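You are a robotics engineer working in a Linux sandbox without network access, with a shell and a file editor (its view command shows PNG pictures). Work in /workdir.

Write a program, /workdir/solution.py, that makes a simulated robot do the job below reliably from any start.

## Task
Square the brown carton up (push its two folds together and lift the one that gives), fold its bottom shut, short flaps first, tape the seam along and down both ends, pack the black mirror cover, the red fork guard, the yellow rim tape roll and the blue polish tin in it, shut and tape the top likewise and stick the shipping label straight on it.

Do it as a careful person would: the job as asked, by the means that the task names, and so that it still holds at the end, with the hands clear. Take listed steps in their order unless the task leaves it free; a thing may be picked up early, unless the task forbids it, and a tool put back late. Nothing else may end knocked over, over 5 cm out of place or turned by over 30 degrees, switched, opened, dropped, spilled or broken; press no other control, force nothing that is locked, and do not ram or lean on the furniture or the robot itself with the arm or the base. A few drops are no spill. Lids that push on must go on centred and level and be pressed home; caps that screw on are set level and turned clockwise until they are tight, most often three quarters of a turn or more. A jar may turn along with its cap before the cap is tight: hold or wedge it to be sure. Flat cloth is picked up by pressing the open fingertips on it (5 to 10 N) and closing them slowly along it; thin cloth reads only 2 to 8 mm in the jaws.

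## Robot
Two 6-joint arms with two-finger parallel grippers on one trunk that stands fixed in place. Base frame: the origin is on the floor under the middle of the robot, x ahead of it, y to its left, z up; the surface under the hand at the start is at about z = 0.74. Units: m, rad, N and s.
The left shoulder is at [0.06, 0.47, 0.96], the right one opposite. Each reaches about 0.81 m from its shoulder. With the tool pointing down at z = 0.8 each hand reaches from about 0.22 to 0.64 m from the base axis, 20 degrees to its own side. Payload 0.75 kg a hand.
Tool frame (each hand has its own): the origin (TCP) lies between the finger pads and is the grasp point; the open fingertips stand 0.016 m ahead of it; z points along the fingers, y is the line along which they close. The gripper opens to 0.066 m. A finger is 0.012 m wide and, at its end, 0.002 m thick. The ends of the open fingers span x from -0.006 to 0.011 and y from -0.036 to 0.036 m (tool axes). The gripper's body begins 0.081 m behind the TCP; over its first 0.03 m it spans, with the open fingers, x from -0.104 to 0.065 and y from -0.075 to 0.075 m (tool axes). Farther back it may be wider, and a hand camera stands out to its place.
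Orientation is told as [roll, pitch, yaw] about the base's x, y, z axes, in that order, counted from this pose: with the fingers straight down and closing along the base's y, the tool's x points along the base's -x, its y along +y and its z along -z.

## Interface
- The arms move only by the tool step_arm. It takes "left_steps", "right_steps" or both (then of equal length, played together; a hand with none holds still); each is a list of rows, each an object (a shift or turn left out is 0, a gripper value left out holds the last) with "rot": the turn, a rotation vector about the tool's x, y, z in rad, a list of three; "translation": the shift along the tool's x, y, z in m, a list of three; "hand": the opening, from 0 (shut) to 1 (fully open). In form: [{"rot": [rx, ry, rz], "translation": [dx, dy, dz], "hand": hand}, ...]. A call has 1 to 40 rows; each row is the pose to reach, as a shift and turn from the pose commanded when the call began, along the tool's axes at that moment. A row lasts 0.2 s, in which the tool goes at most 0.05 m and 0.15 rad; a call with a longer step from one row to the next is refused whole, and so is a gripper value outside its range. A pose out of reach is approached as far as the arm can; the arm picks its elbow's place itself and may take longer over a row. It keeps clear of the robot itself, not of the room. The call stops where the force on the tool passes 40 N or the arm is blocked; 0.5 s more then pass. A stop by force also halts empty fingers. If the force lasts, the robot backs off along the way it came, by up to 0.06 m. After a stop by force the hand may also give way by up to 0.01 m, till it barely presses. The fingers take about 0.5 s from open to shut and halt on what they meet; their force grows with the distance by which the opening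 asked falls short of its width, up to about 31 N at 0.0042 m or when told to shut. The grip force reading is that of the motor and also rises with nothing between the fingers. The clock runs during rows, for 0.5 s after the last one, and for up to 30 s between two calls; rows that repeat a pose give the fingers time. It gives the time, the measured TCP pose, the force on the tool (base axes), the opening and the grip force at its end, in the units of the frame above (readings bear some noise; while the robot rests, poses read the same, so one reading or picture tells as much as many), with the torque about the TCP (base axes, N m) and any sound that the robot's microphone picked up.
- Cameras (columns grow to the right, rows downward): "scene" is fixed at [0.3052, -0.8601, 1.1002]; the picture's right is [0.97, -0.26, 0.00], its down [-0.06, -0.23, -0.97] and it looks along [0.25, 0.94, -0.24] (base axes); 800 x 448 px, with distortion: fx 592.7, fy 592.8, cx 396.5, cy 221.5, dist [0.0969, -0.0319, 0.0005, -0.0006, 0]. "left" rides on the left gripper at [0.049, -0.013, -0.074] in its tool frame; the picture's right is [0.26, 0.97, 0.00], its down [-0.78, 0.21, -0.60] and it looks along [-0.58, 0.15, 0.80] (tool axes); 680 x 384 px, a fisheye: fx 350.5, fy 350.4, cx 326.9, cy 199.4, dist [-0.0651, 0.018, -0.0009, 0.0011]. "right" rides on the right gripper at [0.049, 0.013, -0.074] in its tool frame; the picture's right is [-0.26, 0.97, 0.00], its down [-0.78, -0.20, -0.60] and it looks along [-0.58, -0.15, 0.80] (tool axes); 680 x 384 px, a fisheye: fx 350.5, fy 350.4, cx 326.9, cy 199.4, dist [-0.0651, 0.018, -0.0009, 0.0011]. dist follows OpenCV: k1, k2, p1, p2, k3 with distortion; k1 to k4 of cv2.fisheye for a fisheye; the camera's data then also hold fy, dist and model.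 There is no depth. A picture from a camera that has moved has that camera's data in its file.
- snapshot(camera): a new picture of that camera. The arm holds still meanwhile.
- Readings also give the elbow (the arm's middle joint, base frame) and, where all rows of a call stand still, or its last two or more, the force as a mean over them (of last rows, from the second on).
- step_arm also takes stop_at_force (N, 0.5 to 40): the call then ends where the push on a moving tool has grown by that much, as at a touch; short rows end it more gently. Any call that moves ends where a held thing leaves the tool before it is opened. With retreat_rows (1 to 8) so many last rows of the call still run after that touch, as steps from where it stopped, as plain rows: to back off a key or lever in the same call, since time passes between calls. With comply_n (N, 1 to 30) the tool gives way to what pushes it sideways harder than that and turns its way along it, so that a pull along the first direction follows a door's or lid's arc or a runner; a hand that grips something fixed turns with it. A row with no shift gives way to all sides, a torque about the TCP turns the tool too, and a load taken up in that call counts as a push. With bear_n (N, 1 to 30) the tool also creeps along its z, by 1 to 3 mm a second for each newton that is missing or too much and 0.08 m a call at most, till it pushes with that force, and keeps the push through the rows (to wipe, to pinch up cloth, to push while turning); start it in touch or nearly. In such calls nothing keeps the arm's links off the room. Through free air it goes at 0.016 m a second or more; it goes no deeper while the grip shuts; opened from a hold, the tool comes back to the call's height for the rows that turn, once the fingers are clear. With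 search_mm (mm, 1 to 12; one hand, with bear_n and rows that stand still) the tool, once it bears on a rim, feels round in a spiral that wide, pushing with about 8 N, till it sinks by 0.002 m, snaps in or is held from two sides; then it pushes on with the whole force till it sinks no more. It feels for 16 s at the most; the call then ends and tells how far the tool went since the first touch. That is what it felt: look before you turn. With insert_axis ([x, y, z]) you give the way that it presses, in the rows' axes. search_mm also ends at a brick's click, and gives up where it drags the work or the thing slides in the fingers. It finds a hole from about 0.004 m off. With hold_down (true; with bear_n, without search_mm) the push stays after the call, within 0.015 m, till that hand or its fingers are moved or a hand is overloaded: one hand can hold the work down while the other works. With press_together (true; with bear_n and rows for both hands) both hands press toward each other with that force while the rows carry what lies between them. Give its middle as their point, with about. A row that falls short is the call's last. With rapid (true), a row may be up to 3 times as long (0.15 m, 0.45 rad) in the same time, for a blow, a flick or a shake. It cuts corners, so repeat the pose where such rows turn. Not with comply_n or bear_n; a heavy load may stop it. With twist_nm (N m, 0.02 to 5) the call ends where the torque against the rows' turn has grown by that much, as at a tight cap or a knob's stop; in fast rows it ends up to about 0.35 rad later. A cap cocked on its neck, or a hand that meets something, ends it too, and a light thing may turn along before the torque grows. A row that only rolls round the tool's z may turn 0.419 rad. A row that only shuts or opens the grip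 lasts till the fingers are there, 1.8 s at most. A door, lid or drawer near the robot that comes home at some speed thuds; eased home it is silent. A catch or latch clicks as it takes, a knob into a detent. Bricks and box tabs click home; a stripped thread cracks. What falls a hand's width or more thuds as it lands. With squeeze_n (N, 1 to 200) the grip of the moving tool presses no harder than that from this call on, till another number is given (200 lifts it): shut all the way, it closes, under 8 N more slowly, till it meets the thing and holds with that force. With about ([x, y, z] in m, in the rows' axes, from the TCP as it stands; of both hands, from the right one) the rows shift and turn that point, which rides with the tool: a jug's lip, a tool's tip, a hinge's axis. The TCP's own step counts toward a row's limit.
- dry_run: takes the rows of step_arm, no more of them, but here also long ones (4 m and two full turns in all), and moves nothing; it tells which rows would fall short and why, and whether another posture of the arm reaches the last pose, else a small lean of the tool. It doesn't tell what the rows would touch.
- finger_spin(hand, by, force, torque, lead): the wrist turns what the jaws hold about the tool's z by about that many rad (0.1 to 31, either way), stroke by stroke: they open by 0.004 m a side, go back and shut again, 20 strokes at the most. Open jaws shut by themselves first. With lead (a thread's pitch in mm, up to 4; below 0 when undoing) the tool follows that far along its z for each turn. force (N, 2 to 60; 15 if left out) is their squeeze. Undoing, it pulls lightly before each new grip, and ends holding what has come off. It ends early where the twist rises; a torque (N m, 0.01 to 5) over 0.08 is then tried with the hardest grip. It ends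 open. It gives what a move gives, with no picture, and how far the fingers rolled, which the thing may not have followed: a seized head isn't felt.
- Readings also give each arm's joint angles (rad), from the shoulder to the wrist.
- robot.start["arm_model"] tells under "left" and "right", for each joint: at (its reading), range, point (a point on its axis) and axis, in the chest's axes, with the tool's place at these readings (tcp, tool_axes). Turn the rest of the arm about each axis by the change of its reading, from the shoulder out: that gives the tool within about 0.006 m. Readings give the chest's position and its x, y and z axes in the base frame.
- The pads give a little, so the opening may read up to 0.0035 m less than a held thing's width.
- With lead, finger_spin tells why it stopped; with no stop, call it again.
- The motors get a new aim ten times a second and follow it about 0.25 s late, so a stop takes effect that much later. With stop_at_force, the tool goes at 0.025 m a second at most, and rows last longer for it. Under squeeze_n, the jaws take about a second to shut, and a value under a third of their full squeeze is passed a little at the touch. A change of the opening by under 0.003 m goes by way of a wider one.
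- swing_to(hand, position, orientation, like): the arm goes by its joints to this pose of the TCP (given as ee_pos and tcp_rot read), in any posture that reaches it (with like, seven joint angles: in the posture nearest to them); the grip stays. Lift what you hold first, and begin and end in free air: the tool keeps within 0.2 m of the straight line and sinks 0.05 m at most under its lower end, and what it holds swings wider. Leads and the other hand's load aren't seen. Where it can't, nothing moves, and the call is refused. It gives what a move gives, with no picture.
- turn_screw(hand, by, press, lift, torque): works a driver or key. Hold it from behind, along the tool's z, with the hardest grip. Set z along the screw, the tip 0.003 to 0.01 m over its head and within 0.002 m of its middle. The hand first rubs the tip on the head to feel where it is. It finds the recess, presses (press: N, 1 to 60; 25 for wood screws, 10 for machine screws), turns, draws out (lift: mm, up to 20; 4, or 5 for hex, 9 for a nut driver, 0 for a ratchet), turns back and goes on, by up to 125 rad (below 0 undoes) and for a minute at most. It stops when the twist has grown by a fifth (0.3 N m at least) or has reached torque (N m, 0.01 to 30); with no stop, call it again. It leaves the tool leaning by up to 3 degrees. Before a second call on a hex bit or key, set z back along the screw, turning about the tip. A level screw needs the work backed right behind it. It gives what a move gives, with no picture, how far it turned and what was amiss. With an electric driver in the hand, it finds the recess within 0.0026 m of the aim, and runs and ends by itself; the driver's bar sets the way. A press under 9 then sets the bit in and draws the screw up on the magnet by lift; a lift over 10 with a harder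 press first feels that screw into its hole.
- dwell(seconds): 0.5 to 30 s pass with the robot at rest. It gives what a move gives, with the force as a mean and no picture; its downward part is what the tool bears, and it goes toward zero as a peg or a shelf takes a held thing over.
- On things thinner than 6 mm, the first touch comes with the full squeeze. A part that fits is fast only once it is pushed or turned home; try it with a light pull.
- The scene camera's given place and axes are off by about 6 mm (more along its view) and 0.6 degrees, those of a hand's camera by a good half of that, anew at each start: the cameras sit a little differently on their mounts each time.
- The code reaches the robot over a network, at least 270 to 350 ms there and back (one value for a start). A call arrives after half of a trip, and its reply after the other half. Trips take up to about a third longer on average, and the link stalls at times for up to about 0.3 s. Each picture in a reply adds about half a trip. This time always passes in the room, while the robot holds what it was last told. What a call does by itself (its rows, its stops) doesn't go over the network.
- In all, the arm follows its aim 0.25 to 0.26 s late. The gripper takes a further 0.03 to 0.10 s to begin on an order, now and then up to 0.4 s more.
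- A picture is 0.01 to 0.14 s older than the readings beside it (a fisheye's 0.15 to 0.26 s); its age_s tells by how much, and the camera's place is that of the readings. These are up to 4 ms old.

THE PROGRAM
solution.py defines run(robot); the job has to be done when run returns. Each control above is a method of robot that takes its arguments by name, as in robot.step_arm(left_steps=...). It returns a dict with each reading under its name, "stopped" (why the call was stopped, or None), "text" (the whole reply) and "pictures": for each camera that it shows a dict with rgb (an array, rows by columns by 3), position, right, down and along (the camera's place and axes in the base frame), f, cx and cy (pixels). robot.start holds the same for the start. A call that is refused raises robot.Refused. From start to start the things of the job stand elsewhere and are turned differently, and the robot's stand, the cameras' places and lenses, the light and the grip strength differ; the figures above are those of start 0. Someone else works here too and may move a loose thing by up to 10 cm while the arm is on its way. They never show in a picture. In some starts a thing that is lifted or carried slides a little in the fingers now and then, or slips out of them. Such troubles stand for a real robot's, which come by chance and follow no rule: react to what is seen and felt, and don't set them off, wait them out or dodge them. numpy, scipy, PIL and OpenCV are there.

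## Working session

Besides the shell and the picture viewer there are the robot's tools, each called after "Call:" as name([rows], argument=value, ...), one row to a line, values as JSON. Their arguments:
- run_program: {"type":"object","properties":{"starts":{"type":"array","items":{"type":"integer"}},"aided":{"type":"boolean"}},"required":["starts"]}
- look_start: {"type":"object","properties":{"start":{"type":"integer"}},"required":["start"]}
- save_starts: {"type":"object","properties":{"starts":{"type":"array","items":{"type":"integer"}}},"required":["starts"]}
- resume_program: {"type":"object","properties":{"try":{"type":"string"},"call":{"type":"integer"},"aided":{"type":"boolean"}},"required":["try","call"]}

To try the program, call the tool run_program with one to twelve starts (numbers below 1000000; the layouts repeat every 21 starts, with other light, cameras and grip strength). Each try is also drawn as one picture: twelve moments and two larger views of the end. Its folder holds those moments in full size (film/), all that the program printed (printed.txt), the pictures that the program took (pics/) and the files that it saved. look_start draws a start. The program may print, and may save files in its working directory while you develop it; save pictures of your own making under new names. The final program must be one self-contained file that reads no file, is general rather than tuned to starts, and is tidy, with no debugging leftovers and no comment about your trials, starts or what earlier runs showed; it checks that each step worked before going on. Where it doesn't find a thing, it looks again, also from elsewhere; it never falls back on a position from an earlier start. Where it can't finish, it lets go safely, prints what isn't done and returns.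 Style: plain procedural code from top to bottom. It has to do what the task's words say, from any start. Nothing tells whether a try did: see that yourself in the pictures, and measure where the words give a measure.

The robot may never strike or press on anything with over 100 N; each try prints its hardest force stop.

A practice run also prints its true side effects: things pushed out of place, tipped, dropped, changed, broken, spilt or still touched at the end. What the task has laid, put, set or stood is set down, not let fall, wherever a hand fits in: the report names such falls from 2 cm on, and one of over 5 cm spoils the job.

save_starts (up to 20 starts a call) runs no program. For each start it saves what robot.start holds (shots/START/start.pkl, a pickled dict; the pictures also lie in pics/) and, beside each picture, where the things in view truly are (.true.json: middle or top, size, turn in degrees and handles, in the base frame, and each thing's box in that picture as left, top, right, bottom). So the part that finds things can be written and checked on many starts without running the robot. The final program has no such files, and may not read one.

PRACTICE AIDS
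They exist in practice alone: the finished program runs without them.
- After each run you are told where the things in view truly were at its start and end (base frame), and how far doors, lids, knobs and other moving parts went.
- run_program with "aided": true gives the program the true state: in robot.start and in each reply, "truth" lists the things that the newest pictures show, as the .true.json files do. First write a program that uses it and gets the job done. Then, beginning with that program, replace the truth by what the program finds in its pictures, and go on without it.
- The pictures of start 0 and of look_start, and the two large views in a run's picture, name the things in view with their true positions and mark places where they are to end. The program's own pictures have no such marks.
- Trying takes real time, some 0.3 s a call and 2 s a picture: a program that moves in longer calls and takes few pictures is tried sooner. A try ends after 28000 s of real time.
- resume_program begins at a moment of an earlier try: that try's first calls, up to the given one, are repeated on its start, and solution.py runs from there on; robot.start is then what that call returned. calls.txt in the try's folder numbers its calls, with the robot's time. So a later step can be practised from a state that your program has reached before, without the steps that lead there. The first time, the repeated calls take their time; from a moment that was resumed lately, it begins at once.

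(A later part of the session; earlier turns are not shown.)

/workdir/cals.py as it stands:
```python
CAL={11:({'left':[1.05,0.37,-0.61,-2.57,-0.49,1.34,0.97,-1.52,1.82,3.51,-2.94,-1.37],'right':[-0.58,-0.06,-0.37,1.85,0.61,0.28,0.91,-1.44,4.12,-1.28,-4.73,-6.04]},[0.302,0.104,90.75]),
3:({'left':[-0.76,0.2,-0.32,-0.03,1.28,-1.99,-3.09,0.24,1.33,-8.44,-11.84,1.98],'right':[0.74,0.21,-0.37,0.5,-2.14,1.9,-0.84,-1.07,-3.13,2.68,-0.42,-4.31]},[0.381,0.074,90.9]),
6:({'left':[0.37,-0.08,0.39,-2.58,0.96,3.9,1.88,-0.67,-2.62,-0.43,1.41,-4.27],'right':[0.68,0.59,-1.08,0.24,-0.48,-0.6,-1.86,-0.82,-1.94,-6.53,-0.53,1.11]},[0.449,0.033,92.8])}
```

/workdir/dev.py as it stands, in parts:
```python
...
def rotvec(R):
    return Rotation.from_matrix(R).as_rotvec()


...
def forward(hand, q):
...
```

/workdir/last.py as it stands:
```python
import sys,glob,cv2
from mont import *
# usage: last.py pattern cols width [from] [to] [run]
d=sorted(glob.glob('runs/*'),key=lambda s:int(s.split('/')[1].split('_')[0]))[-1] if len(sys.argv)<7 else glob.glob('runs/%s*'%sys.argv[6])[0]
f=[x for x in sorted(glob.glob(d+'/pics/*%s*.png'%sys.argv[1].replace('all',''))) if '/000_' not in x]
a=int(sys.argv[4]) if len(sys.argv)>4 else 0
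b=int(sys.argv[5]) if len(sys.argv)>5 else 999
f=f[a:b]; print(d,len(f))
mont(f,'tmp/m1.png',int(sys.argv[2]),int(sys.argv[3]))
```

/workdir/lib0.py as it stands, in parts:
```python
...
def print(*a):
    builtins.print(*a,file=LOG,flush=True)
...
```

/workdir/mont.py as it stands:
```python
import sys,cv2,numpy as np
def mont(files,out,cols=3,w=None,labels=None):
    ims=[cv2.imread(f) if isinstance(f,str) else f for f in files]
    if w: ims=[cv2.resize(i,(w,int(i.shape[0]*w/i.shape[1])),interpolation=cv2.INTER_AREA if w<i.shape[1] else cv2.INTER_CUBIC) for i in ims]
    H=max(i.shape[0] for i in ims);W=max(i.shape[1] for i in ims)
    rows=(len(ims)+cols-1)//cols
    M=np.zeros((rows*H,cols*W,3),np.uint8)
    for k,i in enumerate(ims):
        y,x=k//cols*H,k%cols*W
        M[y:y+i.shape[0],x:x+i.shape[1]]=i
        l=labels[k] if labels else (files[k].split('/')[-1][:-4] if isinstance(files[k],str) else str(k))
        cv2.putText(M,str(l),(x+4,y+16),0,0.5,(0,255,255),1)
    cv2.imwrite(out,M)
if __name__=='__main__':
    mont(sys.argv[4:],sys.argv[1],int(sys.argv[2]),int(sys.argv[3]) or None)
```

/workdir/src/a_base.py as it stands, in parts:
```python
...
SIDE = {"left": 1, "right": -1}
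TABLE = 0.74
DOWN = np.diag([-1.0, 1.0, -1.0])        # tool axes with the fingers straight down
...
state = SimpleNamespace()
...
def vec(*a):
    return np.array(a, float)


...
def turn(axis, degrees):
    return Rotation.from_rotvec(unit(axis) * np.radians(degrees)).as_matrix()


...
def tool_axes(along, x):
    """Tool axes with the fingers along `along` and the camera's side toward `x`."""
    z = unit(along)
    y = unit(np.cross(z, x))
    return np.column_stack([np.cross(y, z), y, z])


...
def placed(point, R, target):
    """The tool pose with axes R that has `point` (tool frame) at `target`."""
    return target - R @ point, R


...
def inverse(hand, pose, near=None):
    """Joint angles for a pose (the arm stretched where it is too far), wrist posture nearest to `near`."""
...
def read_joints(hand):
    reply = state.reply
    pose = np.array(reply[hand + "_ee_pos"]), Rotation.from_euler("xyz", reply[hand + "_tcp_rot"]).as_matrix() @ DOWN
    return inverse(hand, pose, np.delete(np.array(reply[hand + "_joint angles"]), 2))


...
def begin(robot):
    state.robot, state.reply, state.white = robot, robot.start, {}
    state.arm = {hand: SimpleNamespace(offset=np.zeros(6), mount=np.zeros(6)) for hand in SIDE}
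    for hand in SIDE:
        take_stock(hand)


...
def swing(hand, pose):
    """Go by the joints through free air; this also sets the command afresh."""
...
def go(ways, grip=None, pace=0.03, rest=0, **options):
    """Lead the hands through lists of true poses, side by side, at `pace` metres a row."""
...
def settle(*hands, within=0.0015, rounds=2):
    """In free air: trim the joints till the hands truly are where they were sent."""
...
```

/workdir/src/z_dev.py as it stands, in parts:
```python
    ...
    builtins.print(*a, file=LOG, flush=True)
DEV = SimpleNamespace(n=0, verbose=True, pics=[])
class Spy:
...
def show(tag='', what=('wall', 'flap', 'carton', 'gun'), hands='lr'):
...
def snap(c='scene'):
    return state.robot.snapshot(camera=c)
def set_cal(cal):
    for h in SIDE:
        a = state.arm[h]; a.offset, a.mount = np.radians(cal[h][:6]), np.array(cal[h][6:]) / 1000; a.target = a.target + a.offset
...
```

View /workdir/tmp/m2.png

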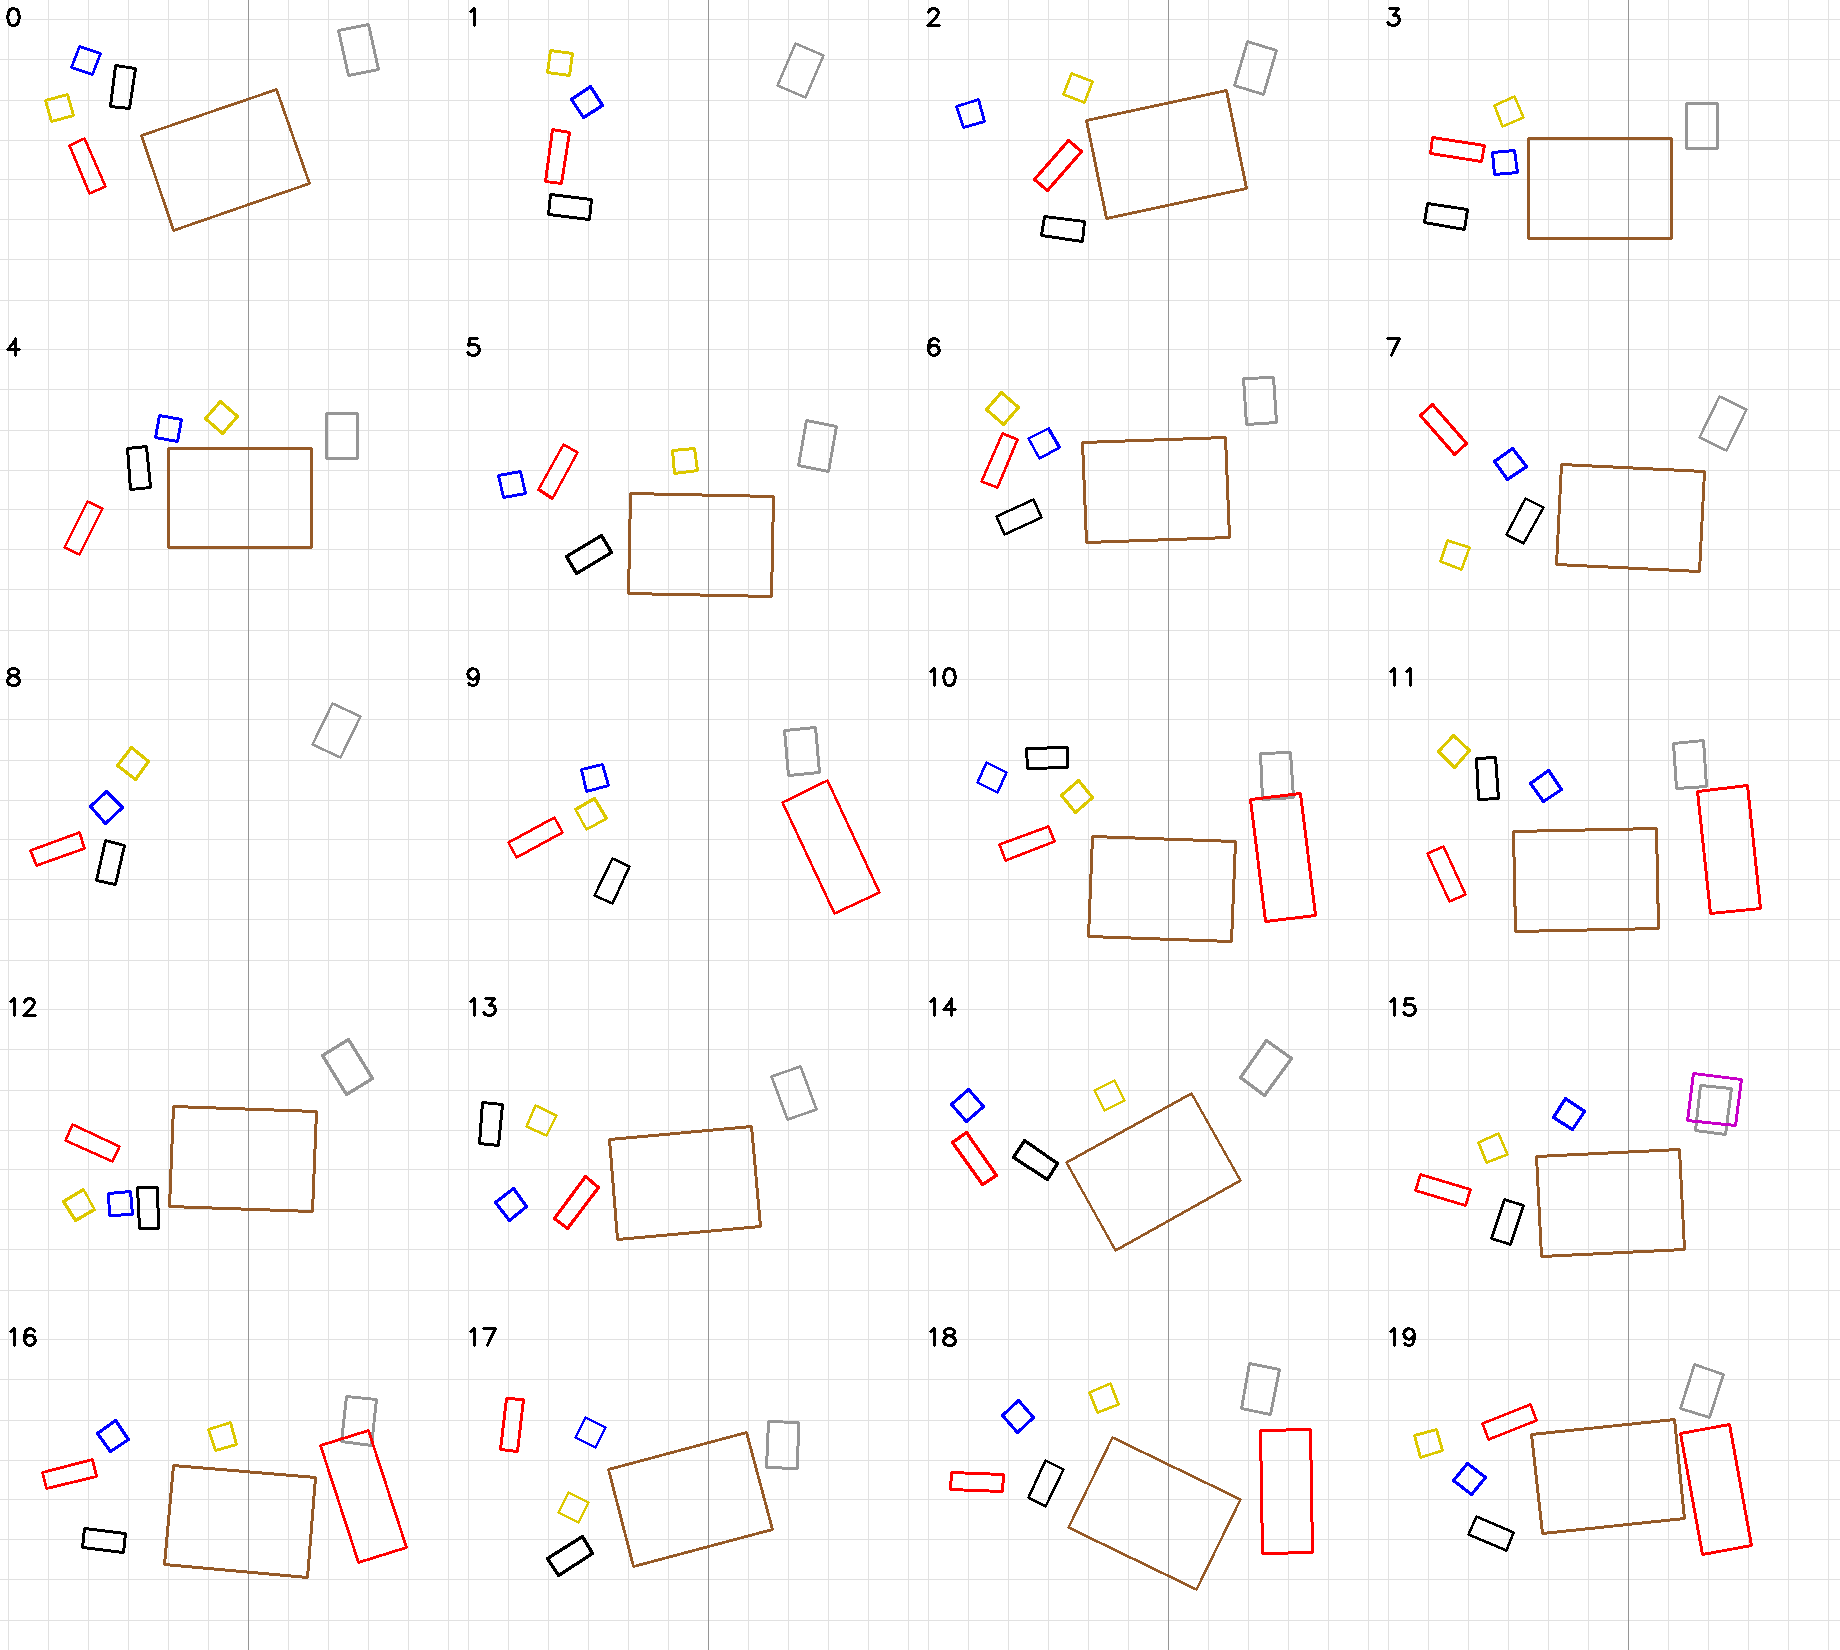

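```bash
cd /workdir && cat >> cals.py <<'E'
def boot(robot, need=None):
    begin(Spy(robot)); DEV.last=robot.start
    k=need
    cal,place=CAL[k]
    for hand in SIDE: swing(hand, (vec(0.33, 0.36 * SIDE[hand], 1.06), DOWN))
    set_cal(cal)
    return vec(*place)
E
cat > exp.py <<'E'
def run(robot):
    place=boot(robot,6)
    c=vec(place[0],place[1],TABLE); u=turn(Z,place[2])@X; n=turn(Z,-90)@u
    A=c+0.179*u; B=c-0.031*u; C=c-0.179*u
    def tl(s,el): return tool_axes(-s*u*np.cos(np.radians(el))-Z*np.sin(np.radians(el)), -n)
    tipL=vec(0.004,0,0.016)
    RL,RR=tl(1,58),tl(-1,60)
    lowR=vec(0.004,0.033,0.016)
    if (RR@lowR)[2]>(RR@(lowR*vec(1,-1,1)))[2]: lowR=lowR*vec(1,-1,1)
    def L(p,el=58): return placed(tipL,tl(1,el),p)
    def R(p,el=60): return placed(lowR,tl(-1,el),p)
    go({'left':[L(A+0.012*u+0.08*Z)],'right':[R(C-0.012*u+0.08*Z)]},{'left':0,'right':1})
    go({'left':[L(A+0.012*u+0.02*Z)],'right':[R(C-0.012*u+0.02*Z)]},rest=1); snap(); show('hover')
    settle('left','right',rounds=1); show('settled')
    go({'left':[L(A+0.012*u-0.004*Z)],'right':[R(C-0.012*u-0.004*Z)]},pace=0.008); show('down')
    go({'left':[L(A-0.006*u-0.004*Z)],'right':[R(C+0.008*u-0.004*Z)]},pace=0.008); show('squeeze')
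    def arc(t,r=0.14): return B+r*(-u*np.cos(np.radians(t))+Z*np.sin(np.radians(t)))
    def both(ts,lp,el):
        go({'left':[L(lp,el)]*len(ts),'right':[R(arc(t),max(60-t/2,25)) for t in ts]},pace=0.012,rest=1); snap(); show('arc%d'%ts[-1])
    both([5,10,15,20],A-0.006*u-0.004*Z,58)
    both([30,40,50],A-0.006*u-0.004*Z,58)
    both([60,70,80],A-0.004*u+0.0*Z,48)
    both([70,60,50,40],A-0.004*u+0.0*Z,48)
    both([50,60,70,80,90],A-0.002*u+0.0*Z,44)
    both([80,70,60,50,40],A-0.002*u+0.0*Z,44)
    both([50,60,70,80,90],A-0.002*u+0.0*Z,44)
    both([100,110],A+0.01*u+0.04*Z,28)
    both([120],A+0.018*u+0.05*Z,20)
    both([110,100,90,80,70,60],A+0.018*u+0.05*Z,20)
    state.robot.dwell(seconds=10); snap(); show('dwell')
E
./mk
```

```text
(no output)
```

Call:
run_program(starts=[6], aided=true)

```text
start 6: the program ran to its end; ended at 60 s after 30 calls; force stops 0; side effects: carton right is still touched; picture: runs/010_start6/film.png
truly, at the start (base frame, m): brown carton middle [0.447, 0.105, 0.742], turned -88.0 degrees; black mirror cover middle [0.383, 0.372, 0.755], turned 114.0 degrees; brown carton inside top [0.402, 0.103, 0.818], turned -88.0 degrees; red fork guard middle [0.524, 0.421, 0.753], turned 157.0 degrees; yellow rim tape roll middle [0.654, 0.414, 0.75], turned 48.0 degrees; blue polish tin middle [0.567, 0.31, 0.754], turned 28.0 degrees; shipping label middle [0.673, -0.23, 0.815], turned -87.0 degrees; brown carton back bottom flap middle [0.363, -0.048, 0.751], turned to 0.0 degrees (shut 90.0, open 0.0); brown carton right bottom flap middle [0.368, -0.078, 0.744], turned to -0.0 degrees (shut 90.0, open 0.0); brown carton front bottom flap middle [0.358, 0.102, 0.742], turned to 0.0 degrees (shut 90.0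, open 0.0); brown carton back wall middle [0.452, -0.045, 0.751], turned to 178.0 degrees (shut 90.0, open 0.0); brown carton left bottom flap middle [0.361, 0.132, 0.748], turned to 0.0 degrees (shut 90.0, open 0.0); brown carton right wall middle [0.453, -0.075, 0.744], turned to 2.0 degrees (shut 90.0, open 0.0); brown carton left wall middle [0.446, 0.135, 0.748], turned to 2.0 degrees (shut 90.0, open 0.0); brown carton back top flap middle [0.541, -0.042, 0.751], turned to 0.0 degrees (shut 90.0, open 0.0); brown carton right top flap middle [0.538, -0.072, 0.744], turned to -0.0 degrees (shut 90.0, open 0.0)
truly, at the end (base frame, m): brown carton middle [0.474, 0.084, 0.777], turned -88.0 degrees; black mirror cover middle [0.383, 0.372, 0.755], turned 114.0 degrees; brown carton inside top [0.429, 0.108, 0.849], turned -88.0 degrees; red fork guard middle [0.524, 0.421, 0.753], turned 157.0 degrees; yellow rim tape roll middle [0.654, 0.414, 0.75], turned 48.0 degrees; blue polish tin middle [0.567, 0.31, 0.754], turned 28.0 degrees; shipping label middle [0.673, -0.23, 0.815], turned -87.0 degrees; brown carton right wall middle [0.479, -0.083, 0.845], turned to 6.0 degrees (shut 90.0, open 0.0); brown carton right top flap middle [0.564, -0.08, 0.845], turned to -0.0 degrees (shut 90.0, open 0.0); brown carton back wall middle [0.478, -0.05, 0.846], turned to 174.0 degrees (shut 90.0, open 0.0); brown carton back top flap middle [0.567, -0.047, 0.846], turned to 0.0 degrees (shut 90.0, open 0.0); brown carton right bottom flap middle [0.394, -0.085, 0.845], turned to -0.0 degrees (shut 90.0, open 0.0); brown carton back bottom flap middle [0.389, -0.052, 0.846], turned to 0.0 degrees (shut 90.0, open 0.0); brown carton left wall middle [0.473, 0.117,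 0.778], turned to 6.0 degrees (shut 90.0, open 0.0); brown carton left bottom flap middle [0.388, 0.114, 0.778], turned to -0.1 degrees (shut 90.0, open 0.0); brown carton left top flap middle [0.558, 0.119, 0.778], turned to 0.0 degrees (shut 90.0, open 0.0)
truly, parts that move: brown carton back bottom flap turns from 90 (shut) to 0 (open) degrees: 0 at the start, 0 to 0 on the way, 0 at the end; brown carton right bottom flap turns from 90 (shut) to 0 (open) degrees: -0 at the start, -0 to -0 on the way, -0 at the end; brown carton front bottom flap turns from 90 (shut) to 0 (open) degrees: 0 at the start, 0 to 0 on the way, 0 at the end; brown carton back wall turns from 90 (shut) to 0 (open) degrees: 178 at the start, 160.5 to 178 on the way, 174 at the end; brown carton left bottom flap turns from 90 (shut) to 0 (open) degrees: 0 at the start, -0.1 to 0 on the way, -0.1 at the end; brown carton right wall turns from 90 (shut) to 0 (open) degrees: 2 at the start, 2 to 19.5 on the way, 6 at the end; brown carton left wall turns from 90 (shut) to 0 (open) degrees: 2 at the start, 2 to 19.5 on the way, 6 at the end; brown carton back top flap turns from 90 (shut) to 0 (open) degrees: 0 at the start, 0 to 0 on the way, 0 at the end
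```

```bash
cd /workdir && ./lg 260; python3 last.py scene 3 600
```

```text
/workdir/runs/010_start6
#5 hover L e[ 0 -1 -2] F[-1 -1  1] w0 R e[-2  0 -2] F[-1 -1  2] w66 | BBF 0, BTF 0, BW 178, carton [0.447, 0.105, 0.742] y-88 t0, LBF 0, LTF 0, LW 2, RBF 0, RTF 0, RW 2
#6 settled L e[ 0 -1 -1] F[ 3 -2 -2] w0 R e[ 0  0 -1] F[-4 -2  1] w66 | BBF 0, BTF 0, BW 178, carton [0.447, 0.105, 0.742] y-88 t0, LBF 0, LTF 0, LW 2, RBF 0, RTF 0, RW 2
#7 down L e[ 1 -1  4] F[-6  4  8] w0 R e[1 2 5] F[-8 -7  9] w66 | BBF 0, BTF 0, BW 178, carton [0.447, 0.105, 0.742] y-88 t0, LBF 0, LTF 0, LW 2, RBF 0, RTF 0, RW 2
#8 squeeze L e[ 6 11  4] F[-10  13  16] w0 R e[  9 -11   5] F[ -9 -11  13] w66 | BBF 0, BTF 0, BW 178, carton [0.447, 0.105, 0.742] y-88 t0, LBF 0, LTF 0, LW 2, RBF 0, RTF 0, RW 2
#10 arc20 L e[8 6 4] F[-5  6  8] w0 R e[ 3 -5 -5] F[ 6  2 -4] w66 | BBF 0, BTF 0, BW 178, carton [0.447, 0.103, 0.756] y-89 t8, LBF 0, LTF 0, LW 2, RBF 0, RTF 0, RW 2
#12 arc50 L e[8 5 4] F[-4  6  7] w0 R e[ 1 -1 -3] F[ 0  0 -3] w66 | BBF 0, BTF 0, BW 178, carton [0.446, 0.107, 0.777] y-89 t20, LBF 0, LTF 0, LW 2, RBF 0, RTF 0, RW 2
#14 arc80 L e[2 1 1] F[1 1 2] w0 R e[ 1 -1 -1] F[-6 -4  1] w66 | BBF 0, BTF 0, BW 178, carton [0.446, 0.113, 0.794] y-89 t30, LBF 0, LTF 0, LW 2, RBF 0, RTF 0, RW 2
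#16 arc40 L e[1 1 1] F[1 0 3] w0 R e[ 0  0 -2] F[2 0 0] w66 | BBF 0, BTF 0, BW 178, carton [0.447, 0.077, 0.776] y-89 t19, FTF 0, LBF 0, LTF 0, LW 2, RBF 0, RW 2
#18 arc90 L e[5 7 1] F[1 5 5] w0 R e[ 15 -14   0] F[-5 -9  3] w66 | BBF 0, BTF 0, BW 178, carton [0.452, 0.122, 0.796] y-87 t31, LBF 0, LTF 0, LW 2, RBF 0, RTF 0, RW 2
#20 arc40 L e[5 7 1] F[1 2 3] w0 R e[ 0  1 -3] F[2 0 0] w66 | BBF 0, BTF 0, BW 178, carton [0.45, 0.082, 0.775] y-90 t19, FTF 0, LBF 0, LTF 0, LW 2, RBF 0, RW 2
#22 arc90 L e[6 9 1] F[2 5 4] w0 R e[ 14 -12   1] F[ -6 -10   4] w66 | BBF 0, BTF 0, BW 178, carton [0.452, 0.124, 0.796] y-87 t31, LBF 0, LTF 0, LW 2, RBF 0, RTF 0, RW 2
#24 arc110 L e[ 11  31 -11] F[ 0 16 -6] w0 R e[ 50 -40   7] F[ -3 -20   7] w66 | BBF 0, BTF 0, BW 169, carton [0.465, 0.151, 0.807] y-83 t22, LBF 0, LTF 0, LW 10, RBF 0, RTF 0, RW 10
#26 arc120 L e[ 14  37 -12] F[-4 19 -4] w0 R e[ 66 -54   3] F[ -3 -24   8] w66 | BBF 0, BTF 0, BW 173, carton [0.472, 0.164, 0.807] y-81 t19, FTF 0, LBF 0, LTF 0, LW 6, RBF 0, RW 6
#28 arc60 L e[ 15  39 -12] F[1 0 0] w0 R e[ 49 -57   4] F[ 6  2 -4] w66 | BBF 0, BTF 0, BW 174, carton [0.474, 0.084, 0.777] y-88 t20, LBF 0, LTF 0, LW 6, RBF 0, RTF 0, RW 6
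#30 dwell L e[ 15  39 -12] F[1 0 0] w0 R e[ 49 -57   4] F[ 6  2 -4] w66 | BBF 0, BTF 0, BW 174, carton [0.474, 0.084, 0.777] y-88 t20, LBF 0, LTF 0, LW 6, RBF 0, RTF 0, RW 6
runs/010_start6 12
```

View /workdir/tmp/m1.png

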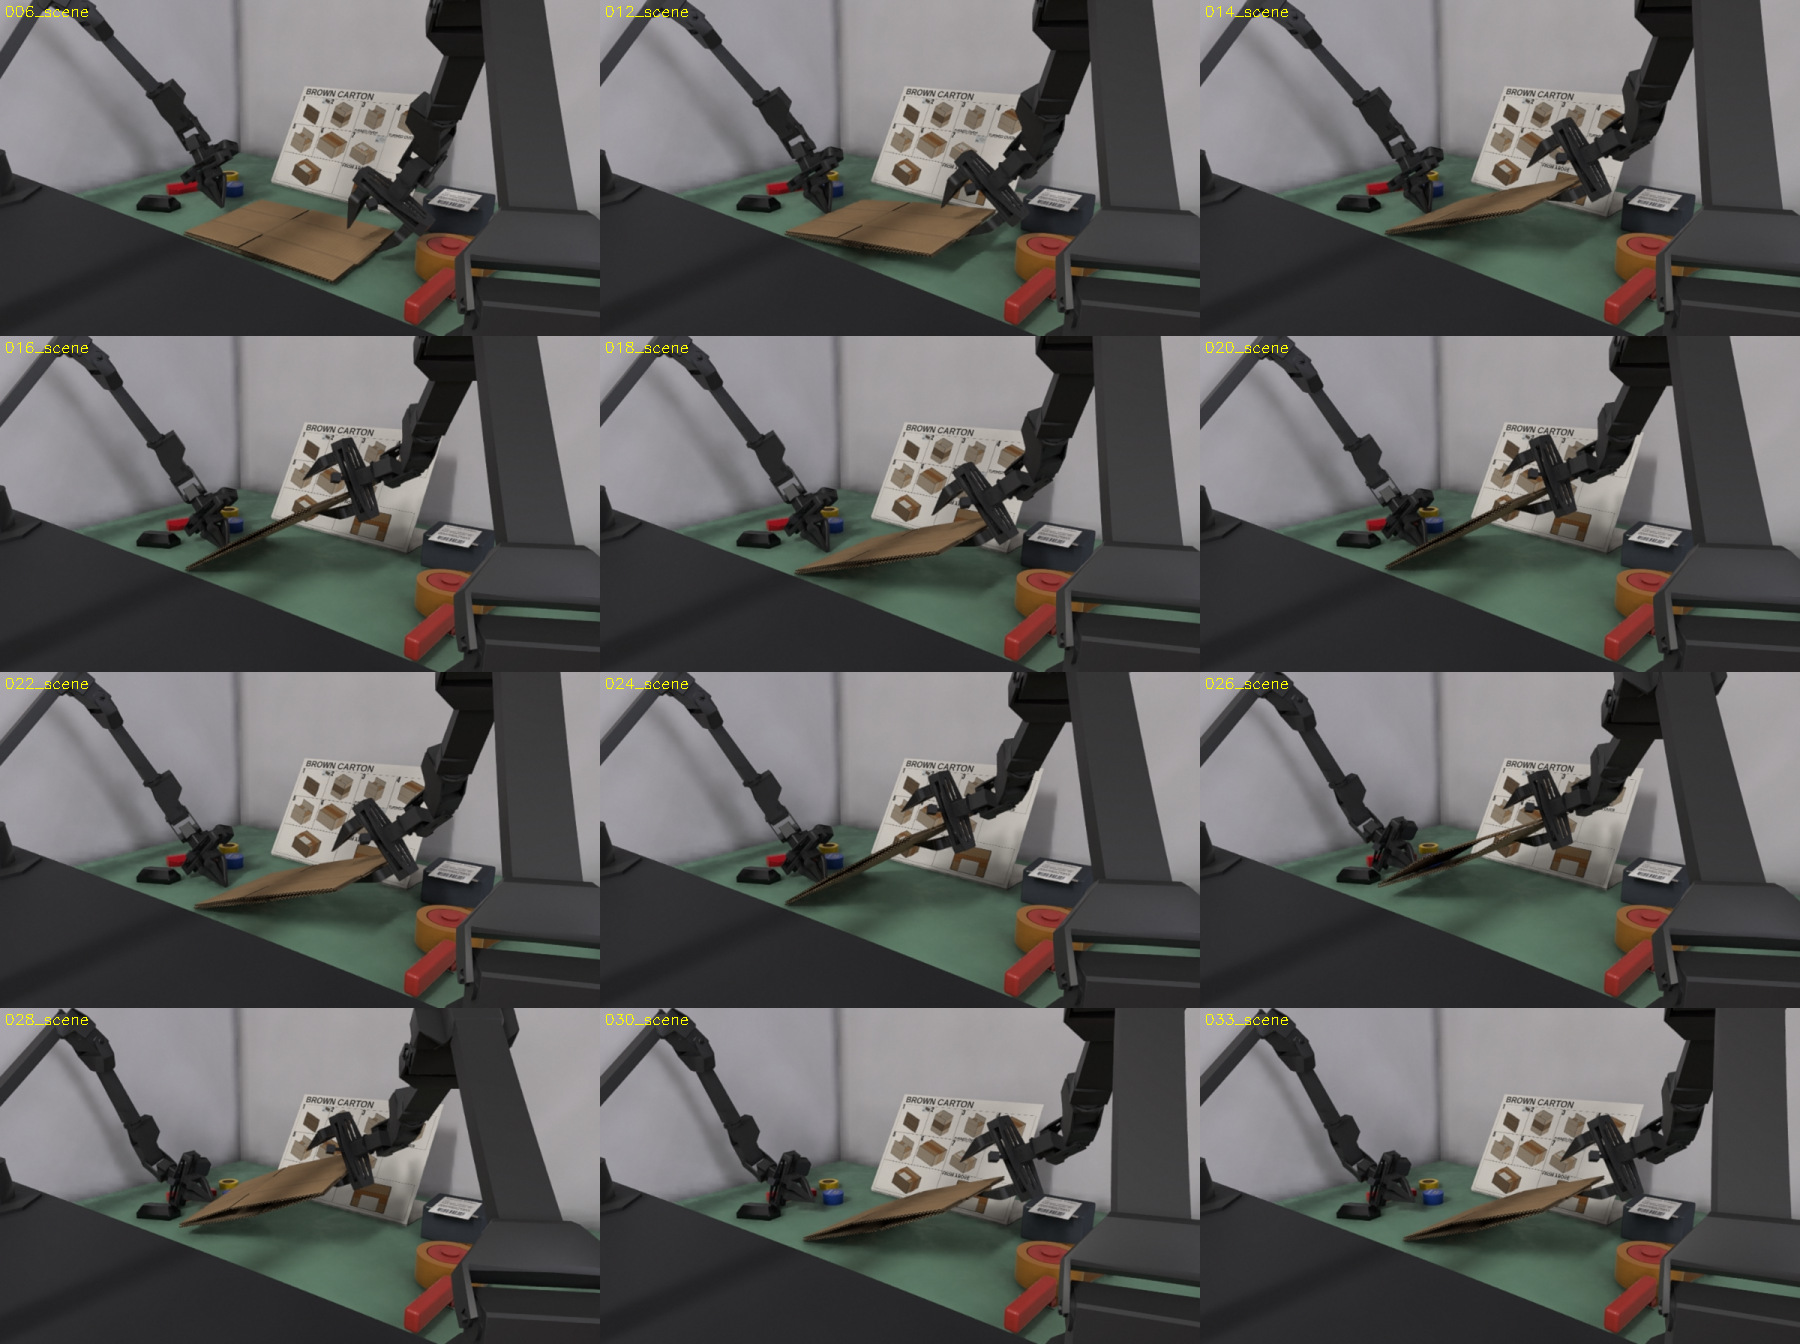

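```bash
cd /workdir && python3 - <<'E'
s=open('src/z_dev.py').read()
s=s.replace("DEV = SimpleNamespace(n=0, verbose=True, pics=[])","DEV = SimpleNamespace(n=0, verbose=True, pics=[], servo=[])")
s+='''
_play=play
def play(c,g,o):
    r=_play(c,g,o)
    if r:
        for h in c:
            a=state.arm[h]; DEV.servo.append((h,read_joints(h),inverse(h,a.command,a.target),a.way.copy(),np.r_[state.reply[h+'_ft_force'],state.reply[h+'_moment']]))
        pickle.dump(DEV.servo,open('servo.pkl','wb'))
    return r
'''
open('src/z_dev.py','w').write(s)
E
cat > exp.py <<'E'
def run(robot):
    place=boot(robot,6)
    c=vec(place[0],place[1],TABLE); u=turn(Z,place[2])@X; n=turn(Z,-90)@u
    A=c+0.179*u; B=c-0.031*u; C=c-0.179*u
    def tl(s,el): return tool_axes(-s*u*np.cos(np.radians(el))-Z*np.sin(np.radians(el)), -n)
    tip=vec(0.004,0,0.016)
    def L(p,el=58): return placed(tip,tl(1,el),p)
    def R(p,el=60): return placed(tip,tl(-1,el),p)
    go({'left':[L(A+0.012*u+0.08*Z)],'right':[R(C-0.012*u+0.08*Z)]},{'left':0,'right':0})
    go({'left':[L(A+0.012*u+0.02*Z)],'right':[R(C-0.012*u+0.02*Z)]},rest=1); show('hover')
    go({'left':[L(A+0.012*u-0.002*Z)],'right':[R(C-0.012*u-0.002*Z)]},pace=0.008); show('down')
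    go({'left':[L(A-0.012*u-0.002*Z)],'right':[R(C+0.012*u-0.002*Z)]},pace=0.008); show('squeeze')
    go({'left':[L(A-0.02*u-0.002*Z)],'right':[R(C+0.02*u-0.0*Z)]},pace=0.008); snap(); show('squeeze')
    def arc(t,r=0.14): return B+r*(-u*np.cos(np.radians(t))+Z*np.sin(np.radians(t)))
    def both(ts,lp,el,r=0.14):
        go({'left':[L(lp,el)]*len(ts),'right':[R(arc(t,r),max(60-t/2,25)) for t in ts]},pace=0.012,rest=1); snap(); show('arc%d'%ts[-1])
    both([5,10],A-0.02*u-0.002*Z,58,0.128)
    both([15,20],A-0.015*u-0.002*Z,58,0.13)
    both([30,40,50],A-0.008*u-0.002*Z,58,0.138)
    both([60,70,80],A-0.004*u+0.0*Z,48)
    both([70,60,50,40],A-0.004*u+0.0*Z,48)
    both([50,60,70,80,90],A-0.002*u+0.0*Z,44)
    both([80,70,60,50,40],A-0.002*u+0.0*Z,44)
    both([50,60,70,80,90],A-0.002*u+0.0*Z,44)
    both([100,110],A+0.01*u+0.04*Z,28)
    both([120],A+0.018*u+0.05*Z,20)
    both([110,100,90,80,70,60],A+0.018*u+0.05*Z,20)
    state.robot.dwell(seconds=10); snap(); show('dwell')
E
./mk
```

```text
(no output)
```

Call:
run_program(starts=[6], aided=true)

```text
start 6: the program ran to its end; ended at 60 s after 32 calls; force stops 0; side effects: none; picture: runs/011_start6/film.png
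truly, at the start (base frame, m): brown carton middle [0.447, 0.105, 0.742], turned -88.0 degrees; black mirror cover middle [0.383, 0.372, 0.755], turned 114.0 degrees; brown carton inside top [0.402, 0.103, 0.818], turned -88.0 degrees; red fork guard middle [0.524, 0.421, 0.753], turned 157.0 degrees; yellow rim tape roll middle [0.654, 0.414, 0.75], turned 48.0 degrees; blue polish tin middle [0.567, 0.31, 0.754], turned 28.0 degrees; shipping label middle [0.673, -0.23, 0.815], turned -87.0 degrees; brown carton back bottom flap middle [0.363, -0.048, 0.751], turned to 0.0 degrees (shut 90.0, open 0.0); brown carton right bottom flap middle [0.368, -0.078, 0.744], turned to -0.0 degrees (shut 90.0, open 0.0); brown carton front bottom flap middle [0.358, 0.102, 0.742], turned to 0.0 degrees (shut 90.0, open 0.0); brown carton back wall middle [0.452, -0.045, 0.751], turned to 178.0 degrees (shut 90.0, open 0.0); brown carton left bottom flap middle [0.361, 0.132, 0.748], turned to 0.0 degrees (shut 90.0, open 0.0); brown carton right wall middle [0.453, -0.075, 0.744], turned to 2.0 degrees (shut 90.0, open 0.0); brown carton left wall middle [0.446, 0.135, 0.748], turned to 2.0 degrees (shut 90.0, open 0.0); brown carton back top flap middle [0.541, -0.042, 0.751], turned to 0.0 degrees (shut 90.0, open 0.0); brown carton right top flap middle [0.538, -0.072, 0.744], turned to -0.0 degrees (shut 90.0, open 0.0)
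truly, at the end (base frame, m): brown carton middle [0.448, 0.093, 0.742], turned -88.0 degrees; black mirror cover middle [0.383, 0.372, 0.755], turned 114.0 degrees; brown carton inside top [0.403, 0.091, 0.818], turned -88.0 degrees; red fork guard middle [0.524, 0.421, 0.753], turned 157.0 degrees; yellow rim tape roll middle [0.654, 0.414, 0.75], turned 48.0 degrees; blue polish tin middle [0.567, 0.31, 0.754], turned 28.0 degrees; shipping label middle [0.673, -0.23, 0.815], turned -87.0 degrees; brown carton back wall middle [0.452, -0.057, 0.751], turned to 178.0 degrees (shut 90.0, open 0.0); brown carton right wall middle [0.453, -0.088, 0.744], turned to 2.0 degrees (shut 90.0, open 0.0); brown carton left wall middle [0.447, 0.123, 0.748], turned to 2.0 degrees (shut 90.0, open 0.0); brown carton right top flap middle [0.538, -0.085, 0.744], turned to -0.0 degrees (shut 90.0, open 0.0); brown carton back top flap middle [0.541, -0.055, 0.751], turned to 0.0 degrees (shut 90.0, open 0.0); brown carton right bottom flap middle [0.368, -0.09, 0.744], turned to -0.0 degrees (shut 90.0, open 0.0); brown carton back bottom flap middle [0.363, -0.06, 0.751], turned to 0.0 degrees (shut 90.0, open 0.0); brown carton left top flap middle [0.531, 0.125, 0.748], turned to 0.0 degrees (shut 90.0, open 0.0); brown carton left bottom flap middle [0.362, 0.12, 0.748], turned to 0.0 degrees (shut 90.0, open 0.0)
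truly, parts that move: brown carton back bottom flap turns from 90 (shut) to 0 (open) degrees: 0 at the start, 0 to 0 on the way, 0 at the end; brown carton right bottom flap turns from 90 (shut) to 0 (open) degrees: -0 at the start, -0 to -0 on the way, -0 at the end; brown carton front bottom flap turns from 90 (shut) to 0 (open) degrees: 0 at the start, 0 to 0 on the way, 0 at the end; brown carton back wall turns from 90 (shut) to 0 (open) degrees: 178 at the start, 178 to 178 on the way, 178 at the end; brown carton left bottom flap turns from 90 (shut) to 0 (open) degrees: 0 at the start, 0 to 0 on the way, 0 at the end; brown carton right wall turns from 90 (shut) to 0 (open) degrees: 2 at the start, 2 to 2 on the way, 2 at the end; brown carton left wall turns from 90 (shut) to 0 (open) degrees: 2 at the start, 2 to 2 on the way, 2 at the end; brown carton back top flap turns from 90 (shut) to 0 (open) degrees: 0 at the start, 0 to 0 on the way, 0 at the end
```

```bash
cd /workdir && ./lg 260 | sed 's/[A-Z][BT]F -\?0, //g'; python3 last.py scene 4 450
```

```text
/workdir/runs/011_start6
#4 hover L e[ 1  0 -1] F[ 0 -1  1] w0 R e[ 0  0 -1] F[1 0 2] w0 | BW 178, carton [0.447, 0.105, 0.742] y-88 t0, LW 2, gun [0.45, -0.289, 0.769] y-4 t0, RW 2
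#5 down L e[ 2 -1  2] F[-7  4  9] w0 R e[12  7 21] F[-6 -3 23] w0 | BW 178, carton [0.447, 0.105, 0.742] y-88 t0, LW 2, gun [0.461, -0.283, 0.769] y-4 t0, RW 2
#6 squeeze L e[ 8 15  2] F[-9 12 14] w0 R e[19 -4 21] F[-7 -7 22] w0 | BW 178, carton [0.447, 0.105, 0.742] y-88 t0, LW 2, gun [0.464, -0.273, 0.772] y-5 t9, RW 2
#8 squeeze L e[11 17  3] F[-7 14 13] w0 R e[20 -7 19] F[-5 -8 20] w0 | BW 178, carton [0.448, 0.098, 0.742] y-88 t0, LW 2, gun [0.465, -0.268, 0.772] y-5 t9, RW 2
#10 arc10 L e[11 16  3] F[-6 11 11] w0 R e[ 8 -2  5] F[5 2 3] w0 | BW 178, carton [0.448, 0.097, 0.742] y-88 t0, LW 2, gun [0.457, -0.265, 0.772] y-3 t7, RW 2
#12 arc20 L e[10  9  3] F[6 2 0] w0 R e[-1 -1 -5] F[ 5  2 -3] w0 | BW 178, carton [0.448, 0.096, 0.742] y-89 t0, LW 2, RW 2
#14 arc50 L e[5 3 3] F[ 5 -2  0] w0 R e[ 0 -1 -4] F[ 0  1 -2] w0 | BW 178, carton [0.448, 0.096, 0.742] y-89 t0, LW 2, RW 2
#16 arc80 L e[ 0 -3  1] F[ 1 -2  2] w0 R e[ 0  0 -3] F[-5 -4  2] w0 | BW 178, carton [0.448, 0.093, 0.742] y-88 t0, LW 2, RW 2
#18 arc40 L e[ 0 -3  1] F[ 2 -2  3] w0 R e[-1 -1 -4] F[ 5  2 -3] w0 | BW 178, carton [0.448, 0.093, 0.742] y-88 t0, LW 2, RW 2
#20 arc90 L e[ 0 -3  1] F[ 2 -2  3] w0 R e[ 0  0 -3] F[-5 -5  2] w0 | BW 178, carton [0.448, 0.093, 0.742] y-88 t0, LW 2, RW 2
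#22 arc40 L e[ 0 -3  1] F[ 0 -3  3] w0 R e[-1 -1 -4] F[ 4  3 -3] w0 | BW 178, carton [0.448, 0.093, 0.742] y-88 t0, LW 2, RW 2
#24 arc90 L e[ 0 -3  1] F[ 2 -3  3] w0 R e[ 0  0 -3] F[-4 -4  1] w0 | BW 178, carton [0.448, 0.093, 0.742] y-88 t0, LW 2, RW 2
#26 arc110 L e[ 1 -1 -1] F[ 1 -1  2] w0 R e[-1  0 -3] F[-5 -4  2] w0 | BW 178, carton [0.448, 0.093, 0.742] y-88 t0, LW 2, RW 2
#28 arc120 L e[ 0  0 -1] F[-1  0  2] w0 R e[ 0 -1 -4] F[-5 -5  1] w0 | BW 178, carton [0.448, 0.093, 0.742] y-88 t0, LW 2, RW 2
#30 arc60 L e[ 1  0 -1] F[-2  0  3] w0 R e[ 0 -1 -6] F[ 6  3 -4] w0 | BW 178, carton [0.448, 0.093, 0.742] y-88 t0, LW 2, RW 2
#32 dwell L e[ 1  0 -1] F[-2  0  3] w0 R e[ 0 -1 -6] F[ 6  3 -4] w0 | BW 178, carton [0.448, 0.093, 0.742] y-88 t0, LW 2, RW 2
runs/011_start6 13
```

View /workdir/tmp/m1.png

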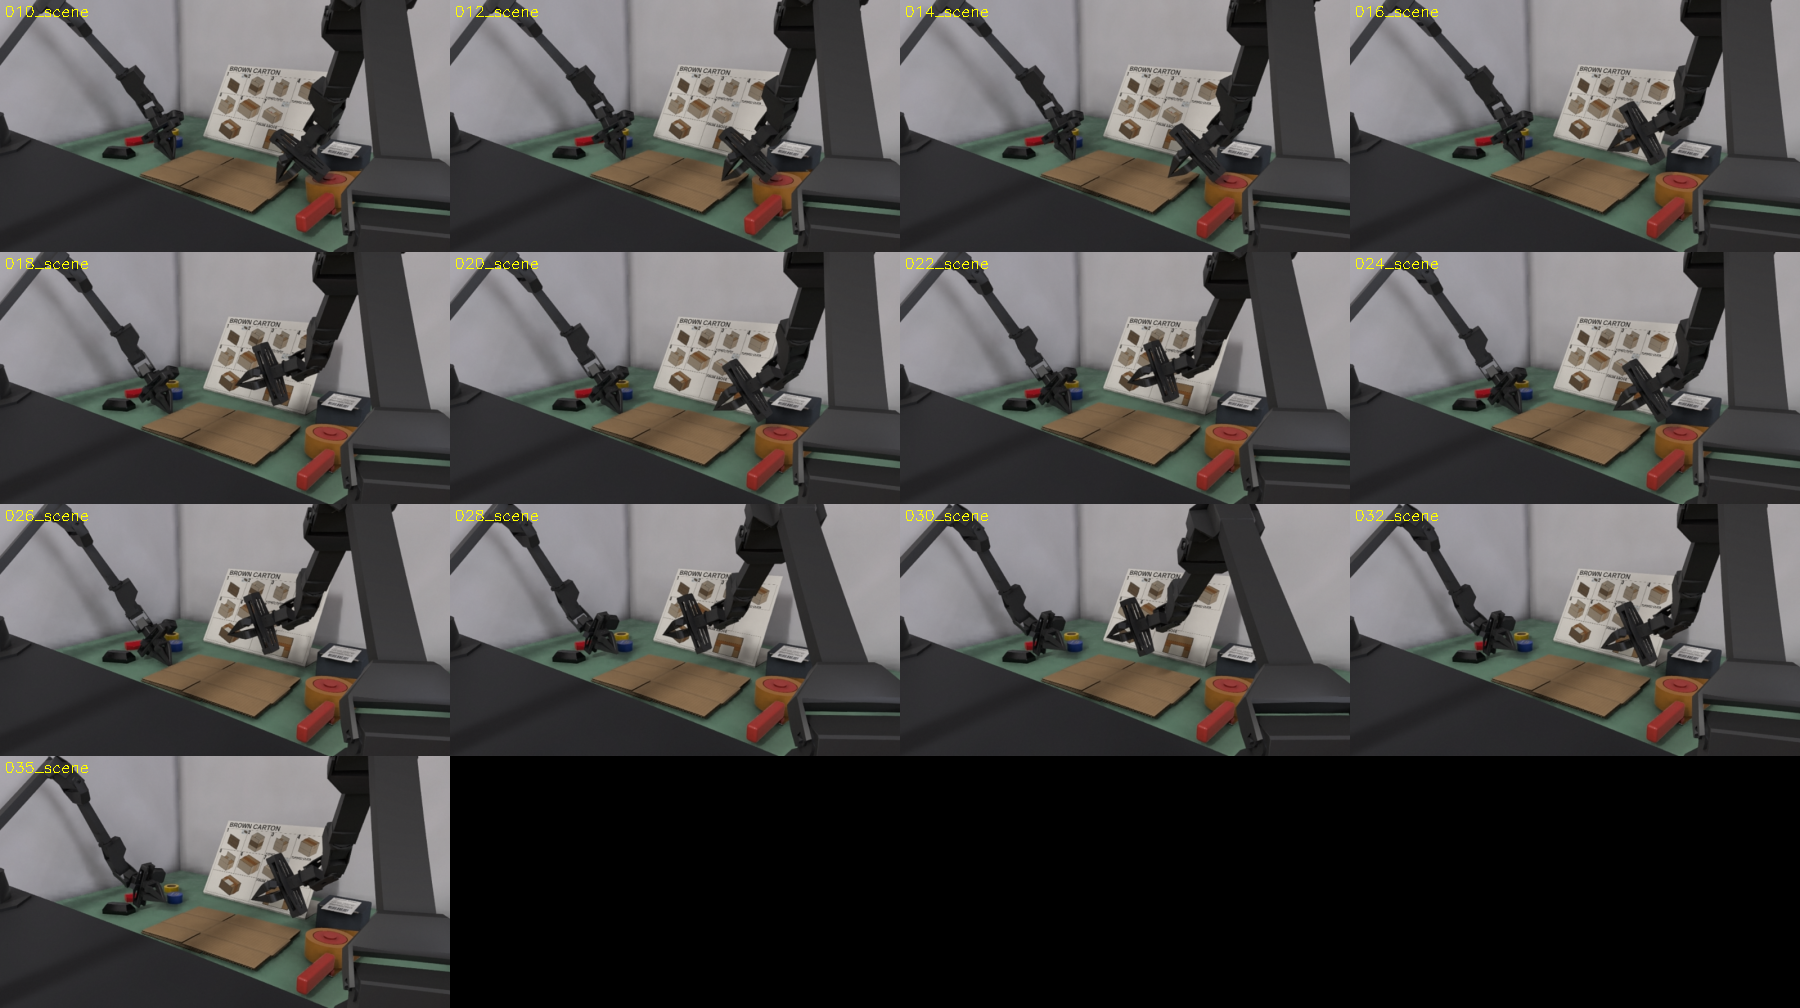

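```bash
cd /workdir && cat > t7.py <<'E'
import pickle,glob,numpy as np,sys
from dev import *
np.set_printoptions(precision=2,suppress=True,linewidth=170)
def jac(h,q):
    p,R=forward(h,q); J=np.zeros((6,6))
    for j in range(6):
        p2,R2=forward(h,q+1e-6*np.eye(6)[j]); J[:,j]=np.r_[p2-p,rotvec(R2@R.T)]/1e-6
    return J
for f in sorted(glob.glob('runs/%s*/servo.pkl'%sys.argv[1])):
    L=pickle.load(open(f,'rb'))
    for h in SIDE:
        D=[l for l in L if l[0]==h]
        if len(D)<4: continue
        e=np.array([l[1]-l[2] for l in D]); tau=np.array([jac(h,l[1]).T@l[4] for l in D])
        out=[]
        for j in range(6):
            A=np.c_[np.ones(len(D)),e[:,j]]; c=np.linalg.lstsq(A,tau[:,j],rcond=None)[0]
            out.append('K%6.1f z%5.2f (%.2f/%.2f)'%(c[1],np.degrees(-c[0]/c[1]),np.std(tau[:,j]-A@c),np.std(tau[:,j])))
        print(f[5:16],h[0],len(D),' | '.join(out))
E
python3 t7.py 011
```

```text
011_start6/ l 16 K  65.2 z 0.06 (0.35/1.36) | K  97.1 z 1.31 (0.87/1.07) | K 168.2 z 0.46 (0.57/1.40) | K  47.3 z-0.15 (0.14/0.47) | K  78.8 z-0.34 (0.44/0.67) | K  -5.5 z 0.34 (0.03/0.04)
011_start6/ r 16 K  43.3 z-0.05 (0.77/0.87) | K 163.6 z 1.19 (1.42/3.64) | K 163.2 z 0.63 (0.63/1.46) | K   9.3 z 0.79 (0.30/0.31) | K  76.0 z-0.18 (0.75/0.83) | K   2.5 z-0.06 (0.08/0.08)
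```

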